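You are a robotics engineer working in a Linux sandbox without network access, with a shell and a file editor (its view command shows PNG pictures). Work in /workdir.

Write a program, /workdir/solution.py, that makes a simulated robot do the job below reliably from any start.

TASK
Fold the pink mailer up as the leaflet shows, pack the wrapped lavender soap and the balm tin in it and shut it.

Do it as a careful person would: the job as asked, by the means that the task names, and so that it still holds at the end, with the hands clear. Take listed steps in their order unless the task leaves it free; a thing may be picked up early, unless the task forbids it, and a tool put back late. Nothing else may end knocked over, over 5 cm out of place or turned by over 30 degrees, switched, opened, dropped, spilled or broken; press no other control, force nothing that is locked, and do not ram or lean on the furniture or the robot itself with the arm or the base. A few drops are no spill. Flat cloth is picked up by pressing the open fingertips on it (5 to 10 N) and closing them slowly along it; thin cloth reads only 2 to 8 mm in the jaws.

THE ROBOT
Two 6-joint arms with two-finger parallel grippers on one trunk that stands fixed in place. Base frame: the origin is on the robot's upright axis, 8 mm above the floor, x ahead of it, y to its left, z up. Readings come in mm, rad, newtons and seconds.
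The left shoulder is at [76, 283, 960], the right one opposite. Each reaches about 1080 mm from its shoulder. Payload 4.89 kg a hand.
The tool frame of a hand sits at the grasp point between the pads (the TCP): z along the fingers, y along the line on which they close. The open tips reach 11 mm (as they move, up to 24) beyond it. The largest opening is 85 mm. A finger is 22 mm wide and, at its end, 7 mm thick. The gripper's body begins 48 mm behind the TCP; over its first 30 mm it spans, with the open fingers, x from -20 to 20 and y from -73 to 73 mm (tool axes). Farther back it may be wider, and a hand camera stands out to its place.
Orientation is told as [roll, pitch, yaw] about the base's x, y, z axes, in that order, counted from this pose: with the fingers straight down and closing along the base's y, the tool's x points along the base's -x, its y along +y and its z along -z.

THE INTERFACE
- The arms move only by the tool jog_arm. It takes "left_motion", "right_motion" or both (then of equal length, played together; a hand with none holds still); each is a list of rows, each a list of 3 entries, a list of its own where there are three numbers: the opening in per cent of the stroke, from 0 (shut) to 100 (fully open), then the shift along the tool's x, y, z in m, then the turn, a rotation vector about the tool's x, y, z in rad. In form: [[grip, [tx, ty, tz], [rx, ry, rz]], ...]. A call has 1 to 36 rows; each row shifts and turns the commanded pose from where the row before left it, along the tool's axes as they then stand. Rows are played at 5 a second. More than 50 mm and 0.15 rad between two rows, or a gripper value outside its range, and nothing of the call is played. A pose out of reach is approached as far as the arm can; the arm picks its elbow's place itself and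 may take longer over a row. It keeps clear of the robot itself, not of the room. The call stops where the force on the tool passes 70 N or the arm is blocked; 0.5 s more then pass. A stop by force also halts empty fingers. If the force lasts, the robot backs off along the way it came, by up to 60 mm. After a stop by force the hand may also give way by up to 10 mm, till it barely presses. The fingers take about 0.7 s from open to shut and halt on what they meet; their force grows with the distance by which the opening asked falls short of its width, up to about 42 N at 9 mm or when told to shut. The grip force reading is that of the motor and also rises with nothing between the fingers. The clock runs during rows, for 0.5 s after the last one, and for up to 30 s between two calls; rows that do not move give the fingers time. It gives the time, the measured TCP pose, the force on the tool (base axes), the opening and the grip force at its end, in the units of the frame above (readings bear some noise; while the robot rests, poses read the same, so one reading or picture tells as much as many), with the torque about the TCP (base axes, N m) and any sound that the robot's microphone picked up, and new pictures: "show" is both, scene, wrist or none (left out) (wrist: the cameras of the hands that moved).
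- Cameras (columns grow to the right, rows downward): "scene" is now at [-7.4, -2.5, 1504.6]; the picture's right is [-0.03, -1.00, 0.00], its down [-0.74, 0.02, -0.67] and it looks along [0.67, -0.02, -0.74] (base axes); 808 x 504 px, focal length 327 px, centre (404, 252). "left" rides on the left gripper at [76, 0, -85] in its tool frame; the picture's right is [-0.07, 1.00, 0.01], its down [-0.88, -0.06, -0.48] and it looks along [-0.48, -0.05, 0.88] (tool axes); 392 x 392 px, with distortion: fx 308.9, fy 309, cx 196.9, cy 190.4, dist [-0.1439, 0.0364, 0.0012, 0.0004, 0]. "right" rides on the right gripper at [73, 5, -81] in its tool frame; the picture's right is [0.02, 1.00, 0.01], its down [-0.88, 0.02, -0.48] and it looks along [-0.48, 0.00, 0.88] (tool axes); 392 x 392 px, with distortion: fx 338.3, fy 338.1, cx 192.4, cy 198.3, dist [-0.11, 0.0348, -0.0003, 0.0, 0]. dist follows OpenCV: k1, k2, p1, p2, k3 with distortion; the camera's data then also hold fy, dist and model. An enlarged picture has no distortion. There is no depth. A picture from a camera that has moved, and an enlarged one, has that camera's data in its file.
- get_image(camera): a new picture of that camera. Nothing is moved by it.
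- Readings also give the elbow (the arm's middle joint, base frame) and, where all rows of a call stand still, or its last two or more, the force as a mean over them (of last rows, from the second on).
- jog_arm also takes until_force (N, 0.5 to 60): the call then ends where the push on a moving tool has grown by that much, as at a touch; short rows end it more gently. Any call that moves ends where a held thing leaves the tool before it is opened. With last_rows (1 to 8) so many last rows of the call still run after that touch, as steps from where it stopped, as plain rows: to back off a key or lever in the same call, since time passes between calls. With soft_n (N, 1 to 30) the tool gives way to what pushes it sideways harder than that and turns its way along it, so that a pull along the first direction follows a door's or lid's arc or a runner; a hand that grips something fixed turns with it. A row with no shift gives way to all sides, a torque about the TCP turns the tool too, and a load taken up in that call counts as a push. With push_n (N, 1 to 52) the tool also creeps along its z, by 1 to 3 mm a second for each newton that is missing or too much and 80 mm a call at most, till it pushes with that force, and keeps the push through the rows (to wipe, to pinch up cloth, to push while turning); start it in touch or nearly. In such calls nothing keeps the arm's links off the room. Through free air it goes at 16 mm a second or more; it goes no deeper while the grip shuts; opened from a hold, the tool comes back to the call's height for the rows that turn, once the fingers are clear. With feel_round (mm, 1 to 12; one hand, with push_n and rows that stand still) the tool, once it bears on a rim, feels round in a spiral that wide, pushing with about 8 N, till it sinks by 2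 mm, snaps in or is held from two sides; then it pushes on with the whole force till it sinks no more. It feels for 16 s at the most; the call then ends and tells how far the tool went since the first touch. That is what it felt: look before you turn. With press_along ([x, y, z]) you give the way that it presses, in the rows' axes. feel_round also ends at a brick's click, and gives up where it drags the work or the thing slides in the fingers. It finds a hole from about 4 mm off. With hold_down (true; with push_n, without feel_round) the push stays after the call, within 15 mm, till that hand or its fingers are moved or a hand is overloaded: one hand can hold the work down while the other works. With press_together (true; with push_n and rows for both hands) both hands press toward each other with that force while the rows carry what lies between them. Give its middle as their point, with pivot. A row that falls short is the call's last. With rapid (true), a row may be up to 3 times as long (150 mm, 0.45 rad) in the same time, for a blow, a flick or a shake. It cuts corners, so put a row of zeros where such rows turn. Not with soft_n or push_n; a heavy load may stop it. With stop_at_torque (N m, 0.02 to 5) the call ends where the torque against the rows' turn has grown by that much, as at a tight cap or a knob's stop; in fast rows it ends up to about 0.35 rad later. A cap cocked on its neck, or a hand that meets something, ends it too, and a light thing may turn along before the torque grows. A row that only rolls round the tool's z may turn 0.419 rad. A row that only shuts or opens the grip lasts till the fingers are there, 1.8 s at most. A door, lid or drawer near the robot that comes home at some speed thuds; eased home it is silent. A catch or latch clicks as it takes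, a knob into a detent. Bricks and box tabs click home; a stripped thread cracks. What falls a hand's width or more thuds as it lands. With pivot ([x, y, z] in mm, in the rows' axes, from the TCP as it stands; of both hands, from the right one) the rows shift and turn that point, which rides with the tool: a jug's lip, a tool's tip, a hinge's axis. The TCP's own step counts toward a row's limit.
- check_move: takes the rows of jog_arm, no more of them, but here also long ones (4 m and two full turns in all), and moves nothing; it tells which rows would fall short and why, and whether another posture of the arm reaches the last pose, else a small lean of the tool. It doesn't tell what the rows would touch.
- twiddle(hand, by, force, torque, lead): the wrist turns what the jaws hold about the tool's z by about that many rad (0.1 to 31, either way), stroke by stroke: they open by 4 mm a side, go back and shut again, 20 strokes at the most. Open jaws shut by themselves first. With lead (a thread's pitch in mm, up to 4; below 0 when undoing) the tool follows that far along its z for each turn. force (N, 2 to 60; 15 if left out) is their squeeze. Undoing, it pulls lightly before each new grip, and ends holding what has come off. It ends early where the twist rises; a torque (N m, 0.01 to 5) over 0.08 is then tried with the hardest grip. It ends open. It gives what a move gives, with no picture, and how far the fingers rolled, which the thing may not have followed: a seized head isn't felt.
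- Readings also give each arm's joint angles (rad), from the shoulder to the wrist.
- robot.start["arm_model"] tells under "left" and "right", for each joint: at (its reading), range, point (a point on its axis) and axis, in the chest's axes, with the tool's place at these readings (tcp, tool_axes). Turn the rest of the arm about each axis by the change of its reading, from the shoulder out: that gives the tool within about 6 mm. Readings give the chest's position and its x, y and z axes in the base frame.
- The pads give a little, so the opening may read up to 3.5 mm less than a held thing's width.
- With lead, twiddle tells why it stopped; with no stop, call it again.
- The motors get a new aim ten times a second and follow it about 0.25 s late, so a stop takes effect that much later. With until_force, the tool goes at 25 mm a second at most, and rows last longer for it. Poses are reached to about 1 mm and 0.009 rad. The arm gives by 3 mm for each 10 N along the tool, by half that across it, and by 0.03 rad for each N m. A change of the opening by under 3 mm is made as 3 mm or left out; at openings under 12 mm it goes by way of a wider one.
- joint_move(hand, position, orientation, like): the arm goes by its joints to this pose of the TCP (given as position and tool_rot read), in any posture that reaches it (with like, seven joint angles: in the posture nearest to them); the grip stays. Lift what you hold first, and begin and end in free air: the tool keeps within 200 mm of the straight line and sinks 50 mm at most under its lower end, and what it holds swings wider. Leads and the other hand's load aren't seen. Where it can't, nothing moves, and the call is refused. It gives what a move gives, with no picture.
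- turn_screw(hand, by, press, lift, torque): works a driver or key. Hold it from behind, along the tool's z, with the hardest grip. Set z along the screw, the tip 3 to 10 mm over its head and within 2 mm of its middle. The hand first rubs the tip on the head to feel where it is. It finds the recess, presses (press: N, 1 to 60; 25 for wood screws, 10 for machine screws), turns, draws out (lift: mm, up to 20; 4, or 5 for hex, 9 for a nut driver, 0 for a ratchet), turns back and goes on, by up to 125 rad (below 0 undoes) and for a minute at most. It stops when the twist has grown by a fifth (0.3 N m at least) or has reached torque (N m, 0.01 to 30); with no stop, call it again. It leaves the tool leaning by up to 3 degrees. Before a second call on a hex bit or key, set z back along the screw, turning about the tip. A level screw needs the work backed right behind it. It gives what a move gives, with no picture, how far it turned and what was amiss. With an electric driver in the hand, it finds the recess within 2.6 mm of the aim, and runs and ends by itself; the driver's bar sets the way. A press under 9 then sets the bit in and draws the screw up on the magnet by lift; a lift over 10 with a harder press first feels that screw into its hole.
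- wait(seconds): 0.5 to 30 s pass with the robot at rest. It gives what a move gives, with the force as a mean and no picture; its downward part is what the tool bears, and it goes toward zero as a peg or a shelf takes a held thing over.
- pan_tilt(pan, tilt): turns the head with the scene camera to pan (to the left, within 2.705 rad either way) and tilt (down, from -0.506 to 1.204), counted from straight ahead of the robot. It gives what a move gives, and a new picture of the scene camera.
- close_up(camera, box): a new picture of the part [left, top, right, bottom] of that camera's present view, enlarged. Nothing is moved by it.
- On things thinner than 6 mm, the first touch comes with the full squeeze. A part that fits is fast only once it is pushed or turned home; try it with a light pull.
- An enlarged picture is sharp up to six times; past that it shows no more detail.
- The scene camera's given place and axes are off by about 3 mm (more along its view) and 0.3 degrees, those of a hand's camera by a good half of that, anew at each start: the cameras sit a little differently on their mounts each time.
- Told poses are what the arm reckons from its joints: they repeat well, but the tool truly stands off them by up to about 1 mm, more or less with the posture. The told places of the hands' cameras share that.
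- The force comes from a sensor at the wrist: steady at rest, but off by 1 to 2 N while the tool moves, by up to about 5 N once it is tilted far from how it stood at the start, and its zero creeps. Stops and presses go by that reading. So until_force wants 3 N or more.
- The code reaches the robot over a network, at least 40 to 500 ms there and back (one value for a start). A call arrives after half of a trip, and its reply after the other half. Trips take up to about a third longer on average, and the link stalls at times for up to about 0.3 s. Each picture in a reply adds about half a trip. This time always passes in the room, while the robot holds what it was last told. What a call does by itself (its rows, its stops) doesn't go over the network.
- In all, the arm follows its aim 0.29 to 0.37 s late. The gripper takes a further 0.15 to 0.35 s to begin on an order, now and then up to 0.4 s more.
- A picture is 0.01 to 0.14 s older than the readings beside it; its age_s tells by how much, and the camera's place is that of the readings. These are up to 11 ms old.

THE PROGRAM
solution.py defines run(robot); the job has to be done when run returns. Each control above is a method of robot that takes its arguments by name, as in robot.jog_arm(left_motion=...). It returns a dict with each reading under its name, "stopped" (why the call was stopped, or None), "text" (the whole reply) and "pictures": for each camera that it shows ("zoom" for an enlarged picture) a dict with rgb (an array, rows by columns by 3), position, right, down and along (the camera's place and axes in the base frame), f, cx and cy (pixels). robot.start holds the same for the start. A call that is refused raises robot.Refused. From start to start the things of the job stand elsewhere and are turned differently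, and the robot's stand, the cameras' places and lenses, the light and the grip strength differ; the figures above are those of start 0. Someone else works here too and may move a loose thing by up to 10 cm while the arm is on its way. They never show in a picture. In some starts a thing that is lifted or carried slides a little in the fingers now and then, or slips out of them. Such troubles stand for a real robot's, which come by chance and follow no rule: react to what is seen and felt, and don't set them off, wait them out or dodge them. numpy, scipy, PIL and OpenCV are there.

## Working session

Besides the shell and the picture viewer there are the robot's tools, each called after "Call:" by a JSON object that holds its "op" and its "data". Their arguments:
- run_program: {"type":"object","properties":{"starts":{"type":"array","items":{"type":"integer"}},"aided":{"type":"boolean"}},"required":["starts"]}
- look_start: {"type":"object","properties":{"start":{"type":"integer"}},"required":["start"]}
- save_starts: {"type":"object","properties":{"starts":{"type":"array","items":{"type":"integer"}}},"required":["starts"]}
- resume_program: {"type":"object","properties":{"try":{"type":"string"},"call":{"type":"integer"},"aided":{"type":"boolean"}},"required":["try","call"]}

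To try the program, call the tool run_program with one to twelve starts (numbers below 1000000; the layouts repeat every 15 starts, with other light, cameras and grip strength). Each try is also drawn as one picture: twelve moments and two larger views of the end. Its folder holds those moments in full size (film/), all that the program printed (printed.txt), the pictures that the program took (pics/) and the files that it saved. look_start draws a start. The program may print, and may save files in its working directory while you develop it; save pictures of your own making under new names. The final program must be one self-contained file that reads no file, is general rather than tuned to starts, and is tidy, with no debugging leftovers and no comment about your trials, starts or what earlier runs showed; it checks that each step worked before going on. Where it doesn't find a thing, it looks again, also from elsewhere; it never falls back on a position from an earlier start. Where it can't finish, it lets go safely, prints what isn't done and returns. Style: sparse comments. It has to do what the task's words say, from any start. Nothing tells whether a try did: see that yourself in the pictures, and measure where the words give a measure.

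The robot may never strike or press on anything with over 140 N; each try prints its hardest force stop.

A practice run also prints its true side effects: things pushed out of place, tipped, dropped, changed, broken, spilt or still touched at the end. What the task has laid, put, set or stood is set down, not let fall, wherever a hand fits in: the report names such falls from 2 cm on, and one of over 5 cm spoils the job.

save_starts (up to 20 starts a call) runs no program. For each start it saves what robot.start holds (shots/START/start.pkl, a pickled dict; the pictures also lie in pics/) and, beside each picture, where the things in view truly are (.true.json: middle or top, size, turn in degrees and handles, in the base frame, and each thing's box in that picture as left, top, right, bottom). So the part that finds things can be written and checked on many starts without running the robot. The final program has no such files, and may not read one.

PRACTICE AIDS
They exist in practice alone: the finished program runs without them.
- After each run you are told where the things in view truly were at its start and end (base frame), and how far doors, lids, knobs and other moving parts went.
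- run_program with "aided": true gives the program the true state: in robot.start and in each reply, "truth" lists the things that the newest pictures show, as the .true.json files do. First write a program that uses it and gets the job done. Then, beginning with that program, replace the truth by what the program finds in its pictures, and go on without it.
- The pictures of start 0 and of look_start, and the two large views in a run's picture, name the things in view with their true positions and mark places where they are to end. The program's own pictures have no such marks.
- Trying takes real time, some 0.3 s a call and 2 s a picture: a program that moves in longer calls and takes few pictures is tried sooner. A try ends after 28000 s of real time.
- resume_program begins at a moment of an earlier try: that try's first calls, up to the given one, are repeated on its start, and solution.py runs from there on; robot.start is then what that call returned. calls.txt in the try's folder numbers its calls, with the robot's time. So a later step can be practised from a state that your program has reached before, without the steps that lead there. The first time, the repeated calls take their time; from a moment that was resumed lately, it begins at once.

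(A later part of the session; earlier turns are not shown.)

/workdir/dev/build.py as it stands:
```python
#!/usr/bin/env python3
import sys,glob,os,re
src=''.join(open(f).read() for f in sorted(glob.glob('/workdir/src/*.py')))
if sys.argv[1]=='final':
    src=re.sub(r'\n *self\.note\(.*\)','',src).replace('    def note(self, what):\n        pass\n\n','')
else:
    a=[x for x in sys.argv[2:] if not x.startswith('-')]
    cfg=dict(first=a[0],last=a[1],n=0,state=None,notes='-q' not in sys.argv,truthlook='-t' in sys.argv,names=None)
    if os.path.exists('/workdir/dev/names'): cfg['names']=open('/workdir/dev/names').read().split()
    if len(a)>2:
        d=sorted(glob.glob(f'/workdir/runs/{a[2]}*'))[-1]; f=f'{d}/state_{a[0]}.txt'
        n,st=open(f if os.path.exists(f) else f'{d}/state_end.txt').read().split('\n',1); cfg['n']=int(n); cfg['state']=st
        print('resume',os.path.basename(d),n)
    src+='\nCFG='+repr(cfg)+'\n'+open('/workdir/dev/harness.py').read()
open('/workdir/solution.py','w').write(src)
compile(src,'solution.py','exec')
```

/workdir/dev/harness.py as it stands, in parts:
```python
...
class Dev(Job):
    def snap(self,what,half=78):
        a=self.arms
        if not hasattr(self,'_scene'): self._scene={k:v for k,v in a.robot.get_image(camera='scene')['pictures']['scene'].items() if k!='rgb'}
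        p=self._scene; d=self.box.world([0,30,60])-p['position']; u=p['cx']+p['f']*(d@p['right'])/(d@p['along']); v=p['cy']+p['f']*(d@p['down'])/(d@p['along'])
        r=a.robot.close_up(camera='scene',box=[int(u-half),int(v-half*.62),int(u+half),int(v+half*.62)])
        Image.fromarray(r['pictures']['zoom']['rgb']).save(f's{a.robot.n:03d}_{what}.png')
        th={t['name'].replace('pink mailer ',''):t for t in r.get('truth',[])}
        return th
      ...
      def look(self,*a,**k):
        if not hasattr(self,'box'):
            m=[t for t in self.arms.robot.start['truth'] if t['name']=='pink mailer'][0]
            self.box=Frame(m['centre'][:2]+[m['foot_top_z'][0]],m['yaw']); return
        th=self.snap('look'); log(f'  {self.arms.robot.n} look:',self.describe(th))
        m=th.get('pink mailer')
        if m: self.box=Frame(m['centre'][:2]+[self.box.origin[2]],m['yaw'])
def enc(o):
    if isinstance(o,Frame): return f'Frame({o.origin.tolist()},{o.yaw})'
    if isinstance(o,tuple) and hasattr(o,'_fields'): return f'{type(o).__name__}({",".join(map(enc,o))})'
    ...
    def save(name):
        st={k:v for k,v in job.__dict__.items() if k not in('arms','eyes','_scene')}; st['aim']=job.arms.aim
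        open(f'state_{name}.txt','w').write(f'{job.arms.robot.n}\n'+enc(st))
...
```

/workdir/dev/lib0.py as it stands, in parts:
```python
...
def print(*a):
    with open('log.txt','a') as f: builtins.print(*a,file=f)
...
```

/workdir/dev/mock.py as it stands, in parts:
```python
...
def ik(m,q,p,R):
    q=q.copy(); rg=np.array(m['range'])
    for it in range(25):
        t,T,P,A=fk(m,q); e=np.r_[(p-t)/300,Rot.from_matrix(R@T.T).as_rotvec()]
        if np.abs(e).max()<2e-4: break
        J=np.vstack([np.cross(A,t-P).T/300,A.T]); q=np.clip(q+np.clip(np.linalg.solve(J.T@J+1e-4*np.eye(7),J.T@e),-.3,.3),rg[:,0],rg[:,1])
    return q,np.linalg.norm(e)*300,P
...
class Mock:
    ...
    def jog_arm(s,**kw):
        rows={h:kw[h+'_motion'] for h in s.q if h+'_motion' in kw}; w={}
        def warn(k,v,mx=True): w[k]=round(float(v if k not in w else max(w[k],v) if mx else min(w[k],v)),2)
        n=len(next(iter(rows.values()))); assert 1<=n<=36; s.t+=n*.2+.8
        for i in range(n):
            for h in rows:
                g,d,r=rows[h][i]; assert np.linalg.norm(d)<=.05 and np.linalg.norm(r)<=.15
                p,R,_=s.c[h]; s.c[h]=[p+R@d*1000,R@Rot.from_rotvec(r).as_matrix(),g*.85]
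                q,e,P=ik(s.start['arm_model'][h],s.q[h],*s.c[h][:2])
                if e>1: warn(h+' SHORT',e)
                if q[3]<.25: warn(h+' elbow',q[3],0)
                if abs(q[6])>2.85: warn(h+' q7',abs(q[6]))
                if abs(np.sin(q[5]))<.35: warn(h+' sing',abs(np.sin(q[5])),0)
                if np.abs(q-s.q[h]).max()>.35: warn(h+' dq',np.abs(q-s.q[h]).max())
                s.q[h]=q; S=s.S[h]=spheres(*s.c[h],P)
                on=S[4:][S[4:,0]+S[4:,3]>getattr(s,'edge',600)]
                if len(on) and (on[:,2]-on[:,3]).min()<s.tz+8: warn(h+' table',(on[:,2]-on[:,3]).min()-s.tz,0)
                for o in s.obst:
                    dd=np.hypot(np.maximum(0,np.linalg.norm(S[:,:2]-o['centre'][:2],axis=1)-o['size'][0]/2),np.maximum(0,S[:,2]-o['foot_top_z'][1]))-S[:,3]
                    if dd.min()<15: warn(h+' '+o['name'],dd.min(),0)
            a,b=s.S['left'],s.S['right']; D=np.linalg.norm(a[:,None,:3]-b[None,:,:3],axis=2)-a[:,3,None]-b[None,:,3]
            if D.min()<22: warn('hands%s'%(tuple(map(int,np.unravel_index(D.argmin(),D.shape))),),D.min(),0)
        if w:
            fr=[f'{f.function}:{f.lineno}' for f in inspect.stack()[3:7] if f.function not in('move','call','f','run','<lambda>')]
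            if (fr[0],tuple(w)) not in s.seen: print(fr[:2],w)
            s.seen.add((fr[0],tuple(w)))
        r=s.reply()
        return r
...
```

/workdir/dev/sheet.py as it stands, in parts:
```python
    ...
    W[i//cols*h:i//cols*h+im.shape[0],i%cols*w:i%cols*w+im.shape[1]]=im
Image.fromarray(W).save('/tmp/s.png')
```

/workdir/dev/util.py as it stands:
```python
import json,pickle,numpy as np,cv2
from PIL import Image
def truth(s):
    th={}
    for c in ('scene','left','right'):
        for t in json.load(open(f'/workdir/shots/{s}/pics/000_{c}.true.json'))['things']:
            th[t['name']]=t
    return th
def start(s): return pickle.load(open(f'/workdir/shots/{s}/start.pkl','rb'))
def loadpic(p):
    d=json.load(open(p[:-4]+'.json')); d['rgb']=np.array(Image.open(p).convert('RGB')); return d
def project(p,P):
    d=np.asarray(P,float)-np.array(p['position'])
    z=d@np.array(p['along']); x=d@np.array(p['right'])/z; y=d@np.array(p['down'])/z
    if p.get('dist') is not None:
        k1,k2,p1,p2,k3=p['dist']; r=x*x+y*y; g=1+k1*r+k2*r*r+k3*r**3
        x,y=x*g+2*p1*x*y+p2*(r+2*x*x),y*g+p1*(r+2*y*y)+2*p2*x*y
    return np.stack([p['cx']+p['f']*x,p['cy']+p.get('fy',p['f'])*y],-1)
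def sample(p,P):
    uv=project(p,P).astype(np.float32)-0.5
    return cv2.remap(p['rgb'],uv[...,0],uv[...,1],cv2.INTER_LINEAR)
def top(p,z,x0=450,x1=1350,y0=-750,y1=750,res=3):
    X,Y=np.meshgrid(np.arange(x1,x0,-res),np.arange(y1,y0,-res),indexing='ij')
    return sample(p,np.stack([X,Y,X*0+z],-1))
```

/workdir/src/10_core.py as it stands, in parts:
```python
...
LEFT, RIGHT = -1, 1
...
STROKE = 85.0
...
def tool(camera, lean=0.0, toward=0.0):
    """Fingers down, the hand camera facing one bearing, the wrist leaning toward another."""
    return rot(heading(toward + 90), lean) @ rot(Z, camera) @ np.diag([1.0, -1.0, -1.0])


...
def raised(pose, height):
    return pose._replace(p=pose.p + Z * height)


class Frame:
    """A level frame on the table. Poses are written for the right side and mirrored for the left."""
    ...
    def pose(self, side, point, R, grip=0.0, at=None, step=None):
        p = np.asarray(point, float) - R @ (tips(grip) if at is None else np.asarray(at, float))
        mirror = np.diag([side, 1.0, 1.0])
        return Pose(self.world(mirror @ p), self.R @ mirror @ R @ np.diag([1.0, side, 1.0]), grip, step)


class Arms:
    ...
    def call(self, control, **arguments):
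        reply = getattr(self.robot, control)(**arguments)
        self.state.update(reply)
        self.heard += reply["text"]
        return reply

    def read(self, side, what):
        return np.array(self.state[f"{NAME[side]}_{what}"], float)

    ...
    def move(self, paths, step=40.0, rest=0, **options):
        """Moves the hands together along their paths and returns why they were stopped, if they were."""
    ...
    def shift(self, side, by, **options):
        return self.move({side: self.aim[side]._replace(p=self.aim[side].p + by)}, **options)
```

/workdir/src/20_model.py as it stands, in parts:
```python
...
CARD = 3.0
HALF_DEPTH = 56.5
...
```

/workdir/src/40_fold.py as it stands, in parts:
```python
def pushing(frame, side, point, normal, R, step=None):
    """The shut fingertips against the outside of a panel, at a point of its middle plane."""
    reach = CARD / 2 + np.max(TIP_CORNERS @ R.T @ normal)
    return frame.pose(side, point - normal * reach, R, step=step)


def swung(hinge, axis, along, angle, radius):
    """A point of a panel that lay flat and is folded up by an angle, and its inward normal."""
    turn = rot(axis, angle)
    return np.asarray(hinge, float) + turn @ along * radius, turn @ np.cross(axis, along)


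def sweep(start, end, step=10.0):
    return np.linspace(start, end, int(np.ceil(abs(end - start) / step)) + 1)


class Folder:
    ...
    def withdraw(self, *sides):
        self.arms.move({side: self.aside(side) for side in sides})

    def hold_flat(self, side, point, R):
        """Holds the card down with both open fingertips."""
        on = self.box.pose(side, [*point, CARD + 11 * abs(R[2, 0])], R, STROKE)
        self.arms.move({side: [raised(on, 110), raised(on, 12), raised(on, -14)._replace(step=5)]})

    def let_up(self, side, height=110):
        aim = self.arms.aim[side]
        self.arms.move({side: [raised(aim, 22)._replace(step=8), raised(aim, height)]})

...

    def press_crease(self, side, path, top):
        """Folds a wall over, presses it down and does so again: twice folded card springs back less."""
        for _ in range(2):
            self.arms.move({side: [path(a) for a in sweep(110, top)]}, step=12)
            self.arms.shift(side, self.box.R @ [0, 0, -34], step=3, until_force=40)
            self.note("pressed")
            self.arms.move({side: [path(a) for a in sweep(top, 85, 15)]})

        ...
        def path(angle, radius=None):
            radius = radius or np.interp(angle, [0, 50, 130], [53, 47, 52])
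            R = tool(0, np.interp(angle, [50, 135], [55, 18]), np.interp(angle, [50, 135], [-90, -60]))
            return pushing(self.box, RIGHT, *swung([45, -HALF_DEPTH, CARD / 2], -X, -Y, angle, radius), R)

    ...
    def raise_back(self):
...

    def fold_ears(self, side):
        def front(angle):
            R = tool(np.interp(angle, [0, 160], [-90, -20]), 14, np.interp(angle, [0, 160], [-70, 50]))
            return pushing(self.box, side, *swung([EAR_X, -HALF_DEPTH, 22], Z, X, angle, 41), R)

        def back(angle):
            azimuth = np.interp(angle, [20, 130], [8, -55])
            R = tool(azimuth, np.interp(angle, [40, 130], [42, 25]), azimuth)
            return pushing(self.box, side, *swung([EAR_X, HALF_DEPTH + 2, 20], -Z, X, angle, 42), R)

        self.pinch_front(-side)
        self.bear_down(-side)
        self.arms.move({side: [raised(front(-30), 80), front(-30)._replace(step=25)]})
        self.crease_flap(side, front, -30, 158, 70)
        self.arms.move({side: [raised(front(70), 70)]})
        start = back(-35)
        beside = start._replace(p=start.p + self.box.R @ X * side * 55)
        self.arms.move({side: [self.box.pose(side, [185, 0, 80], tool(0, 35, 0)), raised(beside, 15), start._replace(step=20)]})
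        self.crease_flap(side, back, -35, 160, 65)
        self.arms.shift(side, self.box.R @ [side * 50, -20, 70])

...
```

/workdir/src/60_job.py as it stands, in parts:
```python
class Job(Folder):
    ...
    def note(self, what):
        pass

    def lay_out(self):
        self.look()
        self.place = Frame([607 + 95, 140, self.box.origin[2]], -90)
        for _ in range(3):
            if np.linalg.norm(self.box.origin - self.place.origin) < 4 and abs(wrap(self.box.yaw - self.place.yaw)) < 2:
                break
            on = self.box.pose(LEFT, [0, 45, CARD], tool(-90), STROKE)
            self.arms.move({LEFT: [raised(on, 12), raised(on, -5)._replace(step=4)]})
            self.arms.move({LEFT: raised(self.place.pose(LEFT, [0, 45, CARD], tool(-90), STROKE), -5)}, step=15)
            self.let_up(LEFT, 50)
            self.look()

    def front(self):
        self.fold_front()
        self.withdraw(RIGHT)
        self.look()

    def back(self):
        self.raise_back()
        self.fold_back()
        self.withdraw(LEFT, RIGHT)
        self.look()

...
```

Call:
{"op": "save_starts", "data": {"starts": [35,36,37,38,39,40,41,42,43,44,45,46,47,48,49,50,51,52,53,54]}}

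```text
shots/35: start.pkl, pics/000_scene.true.json, pics/000_right.true.json, pics/000_left.true.json
shots/36: start.pkl, pics/000_scene.true.json, pics/000_right.true.json, pics/000_left.true.json
shots/37: start.pkl, pics/000_scene.true.json, pics/000_right.true.json, pics/000_left.true.json
shots/38: start.pkl, pics/000_scene.true.json, pics/000_right.true.json, pics/000_left.true.json
shots/39: start.pkl, pics/000_scene.true.json, pics/000_right.true.json, pics/000_left.true.json
shots/40: start.pkl, pics/000_scene.true.json, pics/000_right.true.json, pics/000_left.true.json
shots/41: start.pkl, pics/000_scene.true.json, pics/000_right.true.json, pics/000_left.true.json
shots/42: start.pkl, pics/000_scene.true.json, pics/000_right.true.json, pics/000_left.true.json
shots/43: start.pkl, pics/000_scene.true.json, pics/000_right.true.json, pics/000_left.true.json
shots/44: start.pkl, pics/000_scene.true.json, pics/000_right.true.json, pics/000_left.true.json
shots/45: start.pkl, pics/000_scene.true.json, pics/000_right.true.json, pics/000_left.true.json
shots/46: start.pkl, pics/000_scene.true.json, pics/000_right.true.json, pics/000_left.true.json
shots/47: start.pkl, pics/000_scene.true.json, pics/000_right.true.json, pics/000_left.true.json
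shots/48: start.pkl, pics/000_scene.true.json, pics/000_right.true.json, pics/000_left.true.json
shots/49: start.pkl, pics/000_scene.true.json, pics/000_right.true.json, pics/000_left.true.json
shots/50: start.pkl, pics/000_scene.true.json, pics/000_right.true.json, pics/000_left.true.json
shots/51: start.pkl, pics/000_scene.true.json, pics/000_right.true.json, pics/000_left.true.json
shots/52: start.pkl, pics/000_scene.true.json, pics/000_right.true.json, pics/000_left.true.json
shots/53: start.pkl, pics/000_scene.true.json, pics/000_right.true.json, pics/000_left.true.json
shots/54: start.pkl, pics/000_scene.true.json, pics/000_right.true.json, pics/000_left.true.json
```

```bash
cd /workdir && cat > /tmp/a.py <<'E'
import sys; sys.path.insert(0,'/workdir/dev')
from util import *
for l in range(15):
  for s in range(l,55,15):
    t=truth(s); m=t['pink mailer']
    o=[f"{n.split()[-1][:5]}({v['centre'][0]:.0f},{v['centre'][1]:.0f},h{v['size'][2]:.0f})" for n,v in sorted(t.items(),key=lambda kv:('soap' not in kv[0],'balm' not in kv[0])) if 'mailer' not in n and 'centre' in v and 'size' in v and 'leaf' not in n]
    print(s,f"m({m['centre'][0]:.0f},{m['centre'][1]:.0f},{m['yaw']:.0f}){'' if m['size'][:2]==[186,113] else m['size']}",' '.join(o))
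E
python3 /tmp/a.py
```

```text
0 m(801,145,147) soap(742,341,h20) tin(716,-222,h18) bottl(696,-408,h150) tube(821,-373,h160)
15 m(801,145,147) soap(742,341,h20) tin(716,-221,h18) bottl(696,-408,h150)
30 m(801,145,147) soap(742,341,h20) tin(716,-222,h18) bottl(696,-408,h150) tube(821,-373,h160)
45 m(801,145,147) soap(742,341,h20) tin(716,-221,h18)
1 m(761,19,-135) soap(875,333,h19) tin(941,-371,h18)
16 m(761,19,-135) soap(875,333,h19) tin(941,-371,h18)
31 m(761,19,-135) soap(875,333,h19) tin(941,-371,h18)
46 m(761,19,-135) soap(875,333,h19) tin(941,-371,h18)
2 m(827,41,30) soap(930,285,h19) tin(884,-280,h18)
17 m(827,41,30) soap(930,285,h19) tin(884,-280,h18)
32 m(827,41,30) soap(930,285,h19) tin(884,-280,h18)
47 m(827,41,30) soap(930,285,h19) tin(884,-280,h18)
3 m(751,-34,-119) soap(718,286,h18) tin(683,-390,h18) bottl(665,473,h150) tube(701,-565,h165)
18 m(751,-35,-119) soap(719,285,h18) tin(683,-391,h18) bottl(666,473,h150) tube(700,-565,h165)
33 m(751,-35,-119) soap(719,285,h18) tin(683,-391,h18) bottl(666,473,h150) tube(700,-565,h165)
48 m(751,-35,-119) soap(719,285,h18) tin(683,-391,h18) bottl(666,473,h150)
4 m(773,40,-129) soap(978,254,h21) tin(767,-295,h17)
19 m(773,40,-129) soap(978,254,h21) tin(767,-295,h17)
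34 m(773,40,-129) soap(978,254,h21) tin(767,-295,h17)
49 m(773,40,-129) soap(978,254,h21) tin(767,-295,h17)
5 m(819,-48,153) soap(808,-388,h20) tin(905,284,h18) jar(763,417,h140)
20 m(819,-48,153) soap(808,-388,h20) tin(905,284,h18) jar(763,417,h140)
35 m(819,-48,153) soap(808,-388,h20) tin(905,284,h18)
50 m(819,-48,153) soap(808,-388,h20) tin(905,284,h18)
6 m(775,-53,-125) soap(802,195,h20) tin(718,-358,h19)
21 m(775,-53,-125) soap(802,195,h20) tin(718,-358,h19) roll(746,-593,h98)
36 m(775,-53,-125) soap(802,195,h20) tin(718,-358,h19) roll(746,-593,h98)
51 m(775,-53,-125) soap(802,195,h20) tin(718,-358,h19)
7 m(755,5,-117) soap(760,-287,h19) tin(770,277,h19) tube(712,481,h160) can(777,-514,h190)
22 m(755,5,-117) soap(760,-287,h19) tin(770,277,h19) tube(712,481,h160)
37 m(755,5,-117) soap(760,-287,h19) tin(770,277,h19) tube(712,481,h160) can(777,-514,h190)
52 m(755,5,-117) soap(760,-287,h19) tin(770,277,h19) can(777,-514,h190) tube(712,481,h160)
8 m(766,23,-51) soap(806,481,h19) tin(909,-300,h19) tube(849,-494,h165)
23 m(766,23,-51) soap(806,481,h19) tin(909,-300,h19)
38 m(766,23,-51) soap(806,481,h19) tin(909,-300,h19)
53 m(766,23,-51) soap(806,481,h19) tin(909,-300,h19)
9 m(770,288,-145) soap(748,490,h20) tin(711,-285,h19) can(872,-247,h155)
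24 m(770,288,-145) soap(748,490,h20) tin(711,-285,h19)
39 m(770,288,-145) soap(748,490,h20) tin(711,-285,h19) can(872,-247,h155)
54 m(770,288,-145) soap(748,490,h20) tin(711,-285,h19) can(872,-246,h155)
10 m(874,-4,91) soap(951,375,h22) tin(801,-282,h18)
25 m(874,-4,91) soap(951,375,h22) tin(801,-282,h18)
40 m(874,-4,91) soap(951,375,h22) tin(801,-282,h18)
11 m(729,-45,-108) soap(897,231,h22) tin(892,-300,h19)
26 m(729,-45,-108) soap(897,231,h22) tin(892,-300,h19)
41 m(729,-45,-108) soap(897,232,h22) tin(892,-300,h19)
12 m(781,-121,-112) soap(1040,276,h20) tin(904,-405,h18)
27 m(781,-121,-112) soap(1040,276,h20) tin(904,-405,h18)
42 m(781,-121,-112) soap(1040,276,h20) tin(904,-405,h18)
13 m(741,118,-84) soap(732,-189,h19) tin(868,316,h17) can(763,-377,h155)
28 m(741,118,-84) soap(732,-189,h19) tin(868,316,h17) can(763,-377,h155)
43 m(741,118,-84) soap(732,-189,h19) tin(868,316,h17) can(763,-377,h155)
14 m(755,26,-126) soap(664,301,h21) tin(976,-238,h17) bottl(642,490,h165) bottl(759,487,h150)
29 m(755,26,-126) soap(664,301,h21) tin(976,-238,h17) bottl(642,490,h165) bottl(759,487,h150)
44 m(755,26,-126) soap(664,301,h21) tin(976,-238,h17) bottl(642,490,h165) bottl(759,487,h150)
```

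```bash
cd /workdir && cat > /tmp/b.py <<'E'
import sys; sys.path.insert(0,'/workdir/dev')
from util import *
ims=[]
for s in range(15,30):
    t=truth(s); z=t['pink mailer']['foot_top_z'][0]
    im=top(start(s)['pictures']['scene'],z,500,1400,-850,850,3.4).copy()
    cv2.putText(im,str(s),(5,18),0,.6,(255,255,0),1); ims.append(im)
Image.fromarray(np.vstack([np.hstack(ims[i:i+3]) for i in range(0,15,3)])).save('/tmp/s.png')
E
python3 /tmp/b.py
```

```text
(no output)
```

View /tmp/s.png

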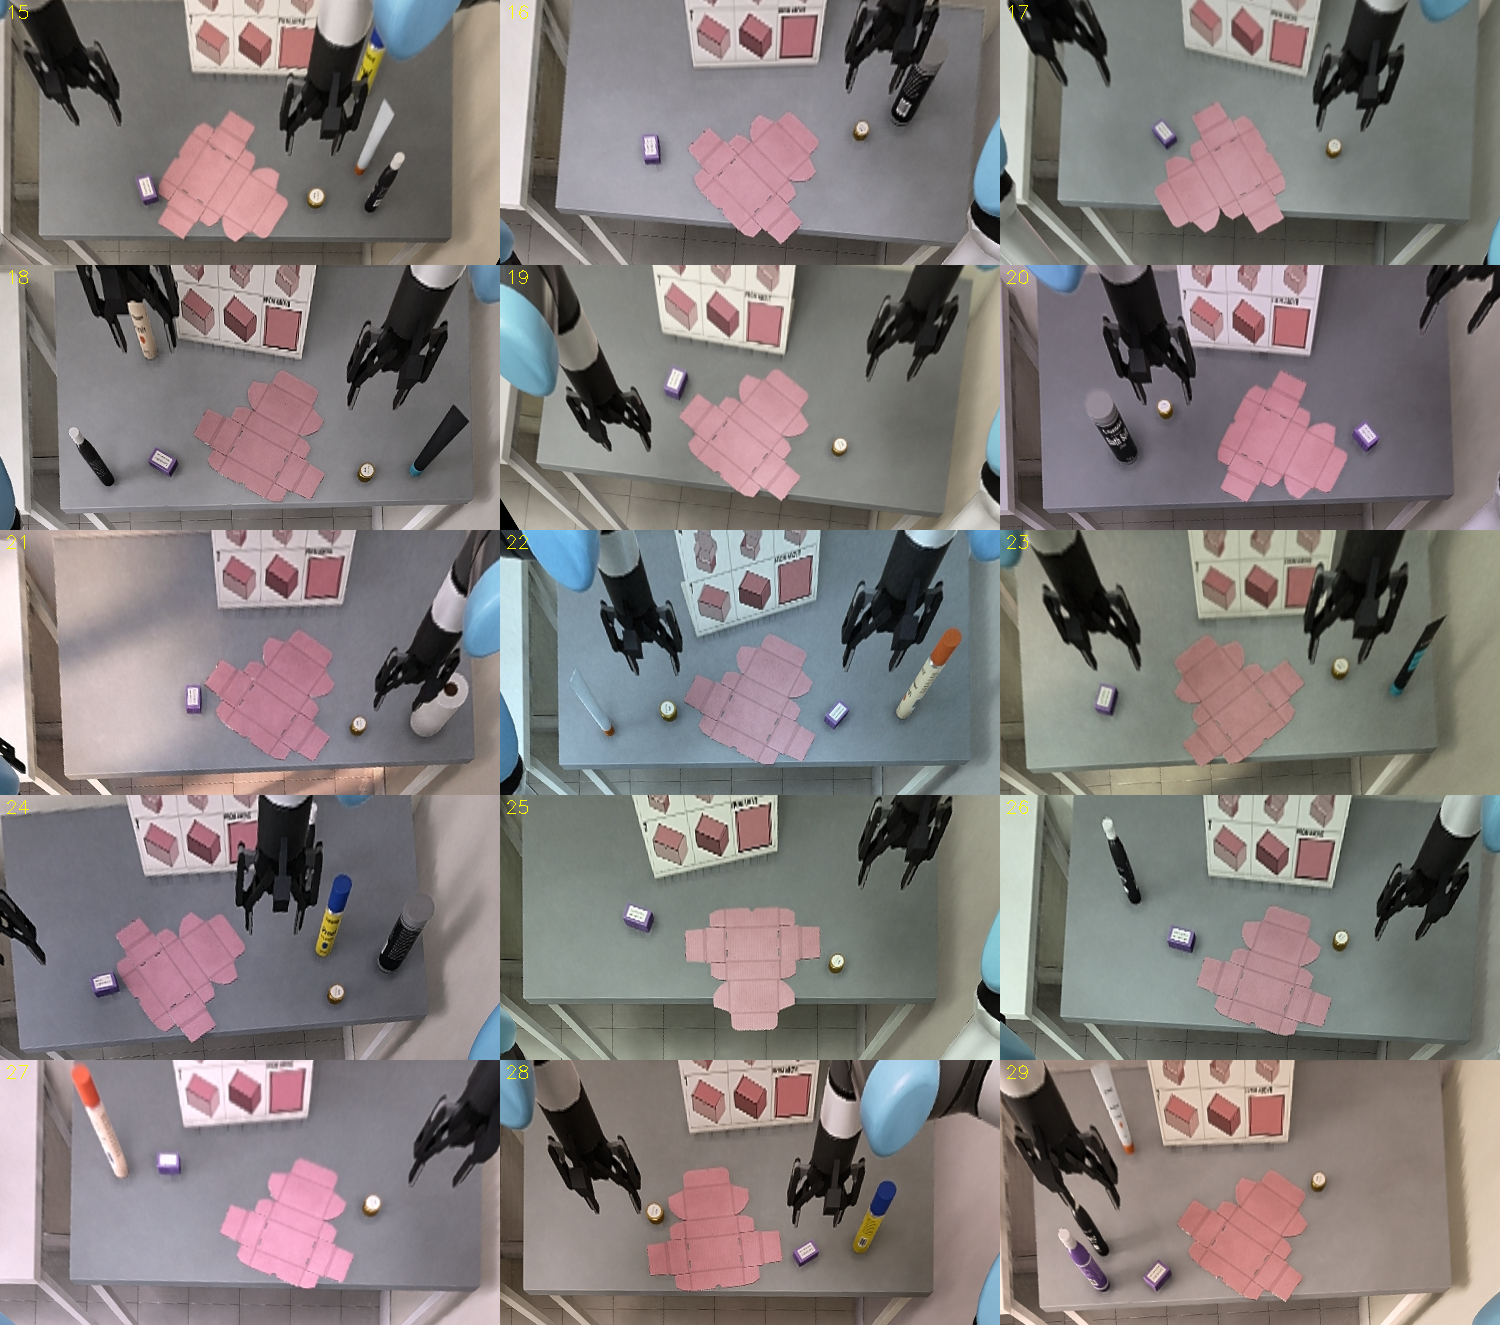

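```bash
cd /workdir
python3 - <<'E'
p='/workdir/dev/build.py'; s=open(p).read()
s=s.replace("""    src+='\\nCFG='""","""    for x in sys.argv:
        if x.startswith('-x'): src+=open(f'/workdir/dev/{x[1:]}.py').read()
    src+='\\nCFG='""")
open(p,'w').write(s)
E
cat > dev/x1.py <<'E'
def _front(self):
    def path(angle, radius=None):
        radius = radius or np.interp(angle, [0, 50, 130], [53, 47, 52])
        R = tool(0, np.interp(angle, [50, 135], [55, 18]), np.interp(angle, [50, 135], [-90, -60]))
        return pushing(self.box, RIGHT, *swung([45, -HALF_DEPTH, CARD / 2], -X, -Y, angle, radius), R)
    self.hold_flat(LEFT, [70, 28], tool(-90))
    under = path(-20, 57)
    outside = under._replace(p=under.p - self.box.R @ Y * 40)
    self.arms.move({RIGHT: [raised(outside, 90), outside, under._replace(step=15)]})
    self.arms.move({RIGHT: [path(a) for a in sweep(-10, 50)]}, step=12)
    for i in range(7):
        self.arms.move({RIGHT: [path(a) for a in sweep(50, 127,15)]}, step=20)
        if i in(0,6): self.note('max')
        self.arms.move({RIGHT: [path(a) for a in sweep(127, 50,15)]}, step=20)
        self.note('rest')
    self.arms.move({RIGHT: [path(a) for a in sweep(50, 127,15)]}, step=20)
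    self.arms.call('wait',seconds=30)
    self.arms.move({RIGHT: [path(a) for a in sweep(127, 50,15)]}, step=20)
    self.note('rest30')
    self.arms.call('wait',seconds=30)
    self.note('later')
Job.front=_front
E
dev/build.py dev front front 011 -t -x1
```

```text
resume 011_start13 10
```

Call:
{"op": "resume_program", "data": {"try": "011_start13", "call": 10, "aided": true}}

```text
start 13: the program ran to its end; ended at 127 s after 34 calls; force stops 0; side effects: gift box is still touched; gift box left side is still touched; picture: runs/014_start13/film.png
truly, at the start (base frame, mm): pink mailer middle [741.0, 118.0, 735.0], turned -84.0 degrees; wrapped lavender soap middle [732.0, -189.0, 743.0], turned 122.0 degrees; pink mailer inside top [745.0, 118.0, 737.0], turned -84.0 degrees; balm tin middle [868.0, 316.0, 742.0], turned -11.0 degrees; pink mailer left inner wall middle [720.0, 311.0, 735.0], turned to 0.0 degrees (shut 90.0, open 0.0); pink mailer left wall top middle [724.0, 277.0, 735.0], turned to 0.0 degrees (shut 90.0, open 0.0); pink mailer left front ear middle [643.0, 223.0, 735.0], turned to -0.0 degrees (shut 90.0, open 0.0); pink mailer right front ear middle [667.0, -6.0, 735.0], turned to -0.0 degrees (shut 90.0, open 0.0); pink mailer left outer wall middle [728.0, 242.0, 735.0], turned to -0.0 degrees (shut 90.0, open 0.0); pink mailer right inner wall middle [762.0, -75.0, 735.0], turned to 0.0 degrees (shut 90.0, open 0.0); pink mailer right wall top middle [758.0, -41.0, 735.0], turned to 0.0 degrees (shut 90.0, open 0.0); pink mailer left back ear middle [815.0, 241.0, 735.0], turned to 0.0 degrees (shut 90.0, open 0.0); pink mailer right outer wall middle [754.0, -6.0, 735.0], turned to -0.0 degrees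 (shut 90.0, open 0.0); pink mailer front wall middle [654.0, 109.0, 735.0], turned to 0.0 degrees (shut 90.0, open 0.0); shoe spray can middle [763.0, -377.0, 811.0], turned 122.0 degrees; pink mailer left lid wing middle [904.0, 241.0, 735.0], turned to 0.0 degrees (shut 90.0, open 0.0)
truly, at the end (base frame, mm): pink mailer middle [706.0, 138.0, 735.0], turned -90.0 degrees; wrapped lavender soap middle [732.0, -189.0, 743.0], turned 122.0 degrees; pink mailer inside top [710.0, 138.0, 737.0], turned -90.0 degrees; balm tin middle [868.0, 316.0, 742.0], turned -11.0 degrees; pink mailer left outer wall middle [705.0, 263.0, 735.0], turned to -0.0 degrees (shut 90.0, open 0.0); pink mailer front wall middle [639.0, 138.0, 765.0], turned to 71.4 degrees (shut 90.0, open 0.0); pink mailer left back ear middle [791.0, 254.0, 735.0], turned to 0.0 degrees (shut 90.0, open 0.0); pink mailer right front ear middle [640.0, 23.0, 764.0], turned to 0.0 degrees (shut 90.0, open 0.0); pink mailer back wall middle [794.0, 139.0, 735.0], turned to 0.0 degrees (shut 90.0, open 0.0); pink mailer left wall top middle [705.0, 298.0, 735.0], turned to 0.1 degrees (shut 90.0, open 0.0); pink mailer left front ear middle [639.0, 253.0, 764.0], turned to 0.0 degrees (shut 90.0, open 0.0); pink mailer left inner wall middle [704.0, 333.0, 735.0], turned to -0.0 degrees (shut 90.0, open 0.0); pink mailer right outer wall middle [706.0, 13.0, 735.0], turned to -0.0 degrees (shut 90.0, open 0.0); pink mailer left lid wing middle [880.0, 245.0, 735.0], turned to 0.0 degrees (shut 90.0, open 0.0); pink mailer lid middle [880.0, 140.0, 735.0], turned to -0.0 degrees (shut 90.0, open 0.0); pink mailer right wall top middle [707.0, -21.0, 735.0], turned to -0.0 degrees (shut 90.0, open 0.0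)
truly, parts that move: pink mailer left inner wall turns from 90 (shut) to 0 (open) degrees: 0 at the start, 0 to 0 on the way, -0 at the end; pink mailer left wall top turns from 90 (shut) to 0 (open) degrees: 0 at the start, 0 to 0.1 on the way, 0.1 at the end; pink mailer left front ear turns from 90 (shut) to 0 (open) degrees: -0 at the start, -0 to -0 on the way, 0 at the end; pink mailer right front ear turns from 90 (shut) to 0 (open) degrees: -0 at the start, -0 to -0 on the way, 0 at the end; pink mailer left outer wall turns from 90 (shut) to 0 (open) degrees: -0 at the start, -0 to -0 on the way, -0 at the end; pink mailer right inner wall turns from 90 (shut) to 0 (open) degrees: 0 at the start, 0 to 0 on the way, 0 at the end; pink mailer right wall top turns from 90 (shut) to 0 (open) degrees: 0 at the start, 0 to 0 on the way, -0 at the end; pink mailer left back ear turns from 90 (shut) to 0 (open) degrees: 0 at the start, 0 to 0 on the way, 0 at the end
```

```bash
cd /workdir && dev/l
```

```text
/workdir/runs/014_start13
== front call 10 t=14 real=0
  14 max: l(-70,30,2)F(-0,-4,29)g85.0 r(45,-33,48)F(0,-3,0)g0.0 | m(1,3,-0) y0 t0 fw=119
  17 rest: l(-70,30,2)F(-0,-4,29)g85.0 r(46,-96,29)F(2,2,-1)g0.0 | m(1,3,-0) y0 t0 fw=62
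  20 rest: l(-70,30,2)F(-0,-4,29)g85.0 r(46,-96,29)F(2,2,-0)g0.0 | m(1,3,-0) y0 t0 fw=65
  23 rest: l(-70,30,2)F(0,-3,28)g85.0 r(46,-96,29)F(2,2,-1)g0.0 | m(1,3,-0) y0 t0 fw=67
  26 rest: l(-70,30,2)F(0,-3,28)g85.0 r(46,-96,29)F(2,2,-0)g0.0 | m(1,3,-0) y0 t0 fw=68
  29 rest: l(-70,30,2)F(-0,-3,29)g85.0 r(46,-96,29)F(2,2,-0)g0.0 | m(1,3,-0) y0 t0 fw=69
  32 rest: l(-70,30,2)F(0,-3,28)g85.0 r(45,-95,29)F(2,2,-0)g0.0 | m(1,3,-0) y0 t0 fw=70
  34 max: l(-70,30,2)F(-0,-3,29)g85.0 r(46,-32,46)F(-0,-2,-0)g0.0 | m(1,3,-0) y0 t0 fw=121
  36 rest: l(-70,30,2)F(0,-3,29)g85.0 r(45,-96,28)F(2,2,-0)g0.0 | m(1,3,-0) y0 t0 fw=70
  40 rest30: l(-70,30,2)F(0,-2,28)g85.0 r(45,-95,28)F(2,2,-0)g0.0 | m(1,4,-0) y0 t0 fw=71
  42 later: l(-70,30,2)F(-0,-3,28)g85.0 r(46,-95,28)F(2,2,-1)g0.0 | m(1,4,-0) y0 t0 fw=71
== done t=127 real=201
```

```bash
cd /workdir
python3 - <<'E'
p='/workdir/src/40_fold.py'; s=open(p).read()
a=s.index("    def press_crease"); b=s.index("    def fold_ears")
s=s[:a]+'''    def press_crease(self, side, path):
        """Folds a wall far over and presses it down, so that it springs back to about upright."""
        self.arms.move({side: [path(a) for a in sweep(110, 135, 5)]}, step=15)
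        self.arms.shift(side, Z * -36, step=4, until_force=40)
        self.note("pressed")
        self.arms.move({side: [path(a) for a in sweep(135, 110, 5)]})

    def front_path(self, angle, radius=None):
        radius = radius or np.interp(angle, [0, 50, 130], [50, 47, 52])
        R = tool(0, np.interp(angle, [50, 135], [55, 18]), np.interp(angle, [50, 135], [-90, -60]))
        return pushing(self.box, RIGHT, *swung([45, -HALF_DEPTH, CARD / 2], -X, -Y, angle, radius), R)

    def break_back(self):
        """Swings the floor up against the held back wall, which leaves the lid off the table afterward."""
        def path(angle):
            return pushing(self.box, RIGHT, *swung([45, HALF_DEPTH, CARD / 2], -X, -Y, angle, 161), tool(0, 55, -90))

        self.hold_flat(LEFT, [35, 110], tool(0, 15, 0), 25)
        under = self.front_path(-20, 54)
        outside = under._replace(p=under.p - self.box.R @ Y * 45)
        self.arms.move({RIGHT: [raised(outside, 90), outside, under._replace(step=15)]})
        self.arms.move({RIGHT: [path(a) for a in sweep(5, 76)]}, step=20)
        self.note("vee")
        self.arms.move({RIGHT: [*(path(a) for a in sweep(76, 10, 12)), under]})
        self.let_up(LEFT, 60)
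        self.note("rest")

    def fold_front(self):
        self.hold_flat(LEFT, [70, 28], tool(-90))
        self.note("rocked")
        self.arms.move({RIGHT: [self.front_path(a) for a in sweep(-10, 110)]}, step=12)
        self.press_crease(RIGHT, self.front_path)
        self.arms.move({RIGHT: [self.front_path(85), self.front_path(60), self.front_path(60, 125)]})
        self.let_up(LEFT)

    def back_path(self, angle):
        R = tool(np.interp(angle, [105, 130], [-90, 0]), np.interp(angle, [105, 135], [30, 15]),
                 np.interp(angle, [50, 110, 135], [-25, 0, 25]))
        if angle < 90:
            edge = swung([100, HALF_DEPTH, CARD / 2], X, Y, angle, 163)[0]
            return self.box.pose(RIGHT, edge + Y * 13, R, at=[0, 0, 0])
        x, radius = np.interp(angle, [125, 135], [88, 45]), np.interp(angle, [125, 135], [141, 53])
        return pushing(self.box, RIGHT, *swung([x, HALF_DEPTH, CARD / 2], X, Y, min(angle, 128), radius), R)

    def fold_back(self):
        self.hold_flat(LEFT, [185, 0], tool(0, 20, 0))
        start = self.back_path(22)
        behind = start._replace(p=start.p + self.box.R @ [10, 12, 0])
        self.arms.move({RIGHT: [self.box.pose(RIGHT, [150, 0, 130], tool(-45, 30, -50)),
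                                behind._replace(p=behind.p + self.box.R @ [45, 0, 85]), behind._replace(step=20)]})
        self.note("behind")
        self.arms.move({RIGHT: [self.back_path(a) for a in sweep(30, 70)]}, step=20)
        self.note("raised")
        self.arms.move({RIGHT: [self.back_path(a) for a in sweep(80, 110)]}, step=20)
        self.note("over")
        self.press_crease(RIGHT, self.back_path)
        back = self.back_path(60)
        self.arms.move({RIGHT: [self.back_path(90), back, back._replace(p=back.p + self.box.R @ [80, 0, 40])]})
        self.let_up(LEFT)

'''+s[b:]
s=s.replace('''def hold_flat(self, side, point, R):
        """Holds the card down with both open fingertips."""
        on = self.box.pose(side, [*point, CARD + 11 * abs(R[2, 0])], R, STROKE)
        self.arms.move({side: [raised(on, 110), raised(on, 12), raised(on, -14)._replace(step=5)]})''','''def hold_flat(self, side, point, R, opening=STROKE):
        """Holds the card down with both open fingertips."""
        on = self.box.pose(side, [*point, CARD + 11 * abs(R[2, 0])], R, opening)
        self.arms.move({side: [raised(on, 100), raised(on, 30), raised(on, 6)._replace(step=10),
                               raised(on, -12)._replace(step=5)]})''')
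open(p,'w').write(s)
p='/workdir/src/60_job.py'; s=open(p).read()
s=s.replace('''        self.fold_front()
        self.withdraw(RIGHT)
        self.look()
''','''        self.break_back()
        self.fold_front()
''').replace("        self.raise_back()\n","").replace("[607 + 95, 140,","[607 + 85, 90,")
open(p,'w').write(s)
E
sed -i "s/getattr(s,'edge',600)\]/getattr(s,'edge',607)]/" dev/mock.py; dev/build.py dev lay back -t && python3 dev/mock.py 13
```

```text
== lay call 0 t=0 real=0
== front call 14 t=18 real=0
== back call 31 t=55 real=0
== done t=88 real=0
['break_back:250', 'front:375'] {'right table': 1.67}
['break_back:253', 'front:375'] {'right table': 1.67}
['fold_back:278', 'back:379'] {'right SHORT': 269.09, 'right elbow': 0.03, 'right dq': 0.39}
['fold_back:281', 'back:379'] {'right SHORT': 410.69, 'right elbow': 0.03, 'right table': -44.03}
```

```bash
cd /workdir && sed -n 276,282p solution.py; python3 - <<'E'
import sys; sys.path.insert(0,'dev')
from mock import *
s=util.start(13); m=s['arm_model']['right']
for k,v in m.items(): print(k,np.round(v,2).tolist())
g={}; exec(open('solution.py').read(),g)
F=g['Frame']([692,90,734],-90); tool=g['tool']
q=np.array(s['right_joint angles'])
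for P in [F.pose(1,[150,0,130],tool(-45,30,-50)),F.pose(1,[155,150,130],tool(-90,30,-25)),F.pose(1,[155,232,130],tool(-90,30,-25)),F.pose(1,[110,232,60],tool(-90,30,-25))]:
    q,e,Pp=ik(m,q,P.p,P.R); print(q.round(2),e,Pp[3:].round().tolist())
E
```

```text
        start = self.back_path(22)
        behind = start._replace(p=start.p + self.box.R @ [10, 12, 0])
        self.arms.move({RIGHT: [self.box.pose(RIGHT, [150, 0, 130], tool(-45, 30, -50)),
                                behind._replace(p=behind.p + self.box.R @ [45, 0, 85]), behind._replace(step=20)]})
        self.note("behind")
        self.arms.move({RIGHT: [self.back_path(a) for a in sweep(30, 70)]}, step=20)
        self.note("raised")
at [0.34, 0.21, 0.0, 1.61, 1.82, 1.57, 0.34]
range [[-2.97, 2.97], [-1.66, 1.95], [0.0, 0.0], [0.03, 2.86], [-1.15, 4.76], [-2.97, 2.97], [-3.05, 3.05]]
point [[60.0, -420.0, 0.0], [13.6, -290.0, 0.0], [13.6, -290.0, 0.0], [142.3, -383.2, 415.4], [499.9, -255.5, 318.2], [457.2, -135.9, 318.2], [551.3, -102.1, 218.2]]
axis [[0.0, 0.0, 1.0], [-0.34, 0.94, 0.0], [0.0, 0.0, 0.0], [-0.34, 0.94, 0.0], [0.34, -0.94, 0.0], [-0.94, -0.34, 0.0], [-0.0, 0.0, -1.0]]Traceback (most recent call last):
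  File "<stdin>", line 4, in <module>
    return _wrapfunc(a, 'round', decimals=decimals, out=out)
    return _wrapit(obj, method, *args, **kwds)
    result = getattr(arr, method)(*args, **kwds)
numpy._core._exceptions._UFuncOutputCastingError: Cannot cast ufunc 'multiply' output from dtype('float64') to dtype('bool') with casting rule 'same_kind'
```

```bash
cd /workdir && python3 - <<'E'
import sys; sys.path.insert(0,'dev')
from mock import *
s=util.start(13); m=s['arm_model']['right']
print({k:v for k,v in m.items() if k not in('at','range','point','axis')})
g={}; exec(open('solution.py').read(),g)
F=g['Frame']([692,90,734],-90); tool=g['tool']
q=np.array(s['right_joint angles'])
for P in [F.pose(1,[150,0,130],tool(-45,30,-50)),F.pose(1,[155,150,130],tool(-90,30,-25)),F.pose(1,[155,232,130],tool(-90,30,-25)),F.pose(1,[110,232,60],tool(-90,30,-25))]:
    q,e,Pp=ik(m,q,P.p,P.R); print(q.round(2),round(e),Pp[3:].round().tolist())
E
```

```text
{'slides': [False, False, False, False, False, False, False], 'tcp': [551.3, -102.0, 76.2], 'tool_axes': [[-1.0, 0.0006, 0.0003], [0.0006, 1.0, 0.0009], [-0.0003, 0.0009, -1.0]]}
[ 0.25  0.53  0.    1.82  2.84  1.35 -0.48] 0 [[268.0, -359.0, 1326.0], [536.0, -291.0, 1048.0], [504.0, -168.0, 1048.0], [628.0, -113.0, 1008.0]]
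[0.14 0.82 0.   1.25 2.37 1.14 0.2 ] 0 [[367.0, -371.0, 1250.0], [708.0, -324.0, 1065.0], [691.0, -199.0, 1065.0], [807.0, -140.0, 1008.0]]
[0.12 1.02 0.   0.86 2.18 1.13 0.19] 0 [[418.0, -369.0, 1184.0], [788.0, -323.0, 1065.0], [773.0, -197.0, 1065.0], [889.0, -140.0, 1008.0]]
[0.18 1.14 0.   0.82 2.27 1.15 0.24] 0 [[438.0, -346.0, 1139.0], [797.0, -282.0, 993.0], [774.0, -157.0, 993.0], [889.0, -95.0, 938.0]]
```

```bash
cd /workdir && python3 - <<'E'
p='/workdir/src/40_fold.py'; s=open(p).read()
a=s.index("    def back_path"); b=s.index("    def fold_ears")
s=s[:a]+'''    def back_path(self, angle):
        R = tool(0, np.interp(angle, [105, 135], [33, 15]), np.interp(angle, [50, 110, 135], [-25, 0, 25]))
        x = np.interp(angle, [18, 30, 60, 90, 125, 135], [130, 122, 112, 92, 86, 45])
        radius = np.interp(angle, [30, 90, 125, 135], [126, 140, 140, 53])
        return pushing(self.box, RIGHT, *swung([x, HALF_DEPTH, CARD / 2], X, Y, min(angle, 128), radius), R)

    def fold_back(self):
        self.hold_flat(LEFT, [185, 0], tool(0, 20, 0))
        start = self.back_path(18)
        beside = start._replace(p=start.p + self.box.R @ X * 40)
        self.arms.move({RIGHT: [self.box.pose(RIGHT, [160, -60, 110], tool(0, 33, -50)),
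                                raised(beside, 35), beside, start._replace(step=15)]})
        self.note("behind")
        self.arms.move({RIGHT: [self.back_path(a) for a in sweep(30, 70)]}, step=20)
        self.note("raised")
        self.arms.move({RIGHT: [self.back_path(a) for a in sweep(80, 110)]}, step=20)
        self.note("over")
        self.press_crease(RIGHT, self.back_path)
        back = self.back_path(60)
        self.arms.move({RIGHT: [self.back_path(90), back, back._replace(p=back.p + self.box.R @ [70, 0, 20])]})
        self.let_up(LEFT)

'''+s[b:]
open(p,'w').write(s)
p='/workdir/dev/harness.py'; s=open(p).read()
s=s.replace("        if m: self.box=Frame(m['centre'][:2]+[self.box.origin[2]],m['yaw'])\n","        if m: self.box=Frame(m['centre'][:2]+[self.box.origin[2]],m['yaw'])\n        elif not th: self.box=self.place\n")
open(p,'w').write(s)
E
dev/build.py dev lay back -t && python3 dev/mock.py 13
```

```text
== lay call 0 t=0 real=0
== front call 6 t=7 real=0
== back call 23 t=44 real=0
== done t=73 real=0
```

Call:
{"op": "run_program", "data": {"starts": [13], "aided": true}}

```text
start 13: the program ran to its end; ended at 89 s after 44 calls; force stops 0; side effects: none; picture: runs/015_start13/film.png
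truly, at the start (base frame, mm): pink mailer middle [741.0, 118.0, 735.0], turned -84.0 degrees; wrapped lavender soap middle [732.0, -189.0, 743.0], turned 122.0 degrees; pink mailer inside top [745.0, 118.0, 737.0], turned -84.0 degrees; balm tin middle [868.0, 316.0, 742.0], turned -11.0 degrees; pink mailer left inner wall middle [720.0, 311.0, 735.0], turned to 0.0 degrees (shut 90.0, open 0.0); pink mailer left wall top middle [724.0, 277.0, 735.0], turned to 0.0 degrees (shut 90.0, open 0.0); pink mailer left front ear middle [643.0, 223.0, 735.0], turned to -0.0 degrees (shut 90.0, open 0.0); pink mailer right front ear middle [667.0, -6.0, 735.0], turned to -0.0 degrees (shut 90.0, open 0.0); pink mailer left outer wall middle [728.0, 242.0, 735.0], turned to -0.0 degrees (shut 90.0, open 0.0); pink mailer right inner wall middle [762.0, -75.0, 735.0], turned to 0.0 degrees (shut 90.0, open 0.0); pink mailer right wall top middle [758.0, -41.0, 735.0], turned to 0.0 degrees (shut 90.0, open 0.0); pink mailer left back ear middle [815.0, 241.0, 735.0], turned to 0.0 degrees (shut 90.0, open 0.0); pink mailer right outer wall middle [754.0, -6.0, 735.0], turned to -0.0 degrees (shut 90.0, open 0.0); pink mailer front wall middle [654.0, 109.0, 735.0], turned to 0.0 degrees (shut 90.0, open 0.0); shoe spray can middle [763.0, -377.0, 811.0], turned 122.0 degrees; pink mailer left lid wing middle [904.0, 241.0, 735.0], turned to 0.0 degrees (shut 90.0, open 0.0)
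truly, at the end (base frame, mm): pink mailer middle [695.0, 91.0, 735.0], turned -89.0 degrees; wrapped lavender soap middle [732.0, -189.0, 743.0], turned 122.0 degrees; pink mailer inside top [699.0, 91.0, 737.0], turned -89.0 degrees; balm tin middle [868.0, 316.0, 742.0], turned -11.0 degrees; pink mailer right front ear middle [627.0, -24.0, 764.0], turned to -15.7 degrees (shut 90.0, open 0.0); pink mailer left front ear middle [624.0, 204.0, 764.0], turned to -15.7 degrees (shut 90.0, open 0.0); pink mailer left inner wall middle [692.0, 285.0, 735.0], turned to 0.2 degrees (shut 90.0, open 0.0); pink mailer right inner wall middle [697.0, -103.0, 736.0], turned to -0.3 degrees (shut 90.0, open 0.0); pink mailer left wall top middle [693.0, 251.0, 735.0], turned to -0.1 degrees (shut 90.0, open 0.0); pink mailer right wall top middle [697.0, -69.0, 736.0], turned to -0.4 degrees (shut 90.0, open 0.0); pink mailer left outer wall middle [693.0, 216.0, 735.0], turned to -0.0 degrees (shut 90.0, open 0.0); pink mailer right outer wall middle [696.0, -34.0, 736.0], turned to 0.5 degrees (shut 90.0, open 0.0); pink mailer left back ear middle [776.0, 207.0, 750.0], turned to 0.2 degrees (shut 90.0, open 0.0); shoe spray can middle [763.0, -377.0, 811.0], turned 122.0 degrees; pink mailer right back ear middle [779.0, -23.0, 749.0], turned to -0.0 degrees (shut 90.0, open 0.0); pink mailer front wall middle [632.0, 90.0, 766.0], turned to 78.1 degrees (shut 90.0, open 0.0)
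truly, parts that move: pink mailer left inner wall turns from 90 (shut) to 0 (open) degrees: 0 at the start, 0 to 0.3 on the way, 0.2 at the end; pink mailer left wall top turns from 90 (shut) to 0 (open) degrees: 0 at the start, -0.1 to 0 on the way, -0.1 at the end; pink mailer left front ear turns from 90 (shut) to 0 (open) degrees: -0 at the start, -30.2 to -0 on the way, -15.7 at the end; pink mailer right front ear turns from 90 (shut) to 0 (open) degrees: -0 at the start, -30.2 to -0 on the way, -15.7 at the end; pink mailer left outer wall turns from 90 (shut) to 0 (open) degrees: -0 at the start, -0.3 to 0.3 on the way, -0 at the end; pink mailer right inner wall turns from 90 (shut) to 0 (open) degrees: 0 at the start, -0.3 to 0 on the way, -0.3 at the end; pink mailer right wall top turns from 90 (shut) to 0 (open) degrees: 0 at the start, -0.4 to 0 on the way, -0.4 at the end; pink mailer left back ear turns from 90 (shut) to 0 (open) degrees: 0 at the start, 0 to 0.2 on the way, 0.2 at the end
```

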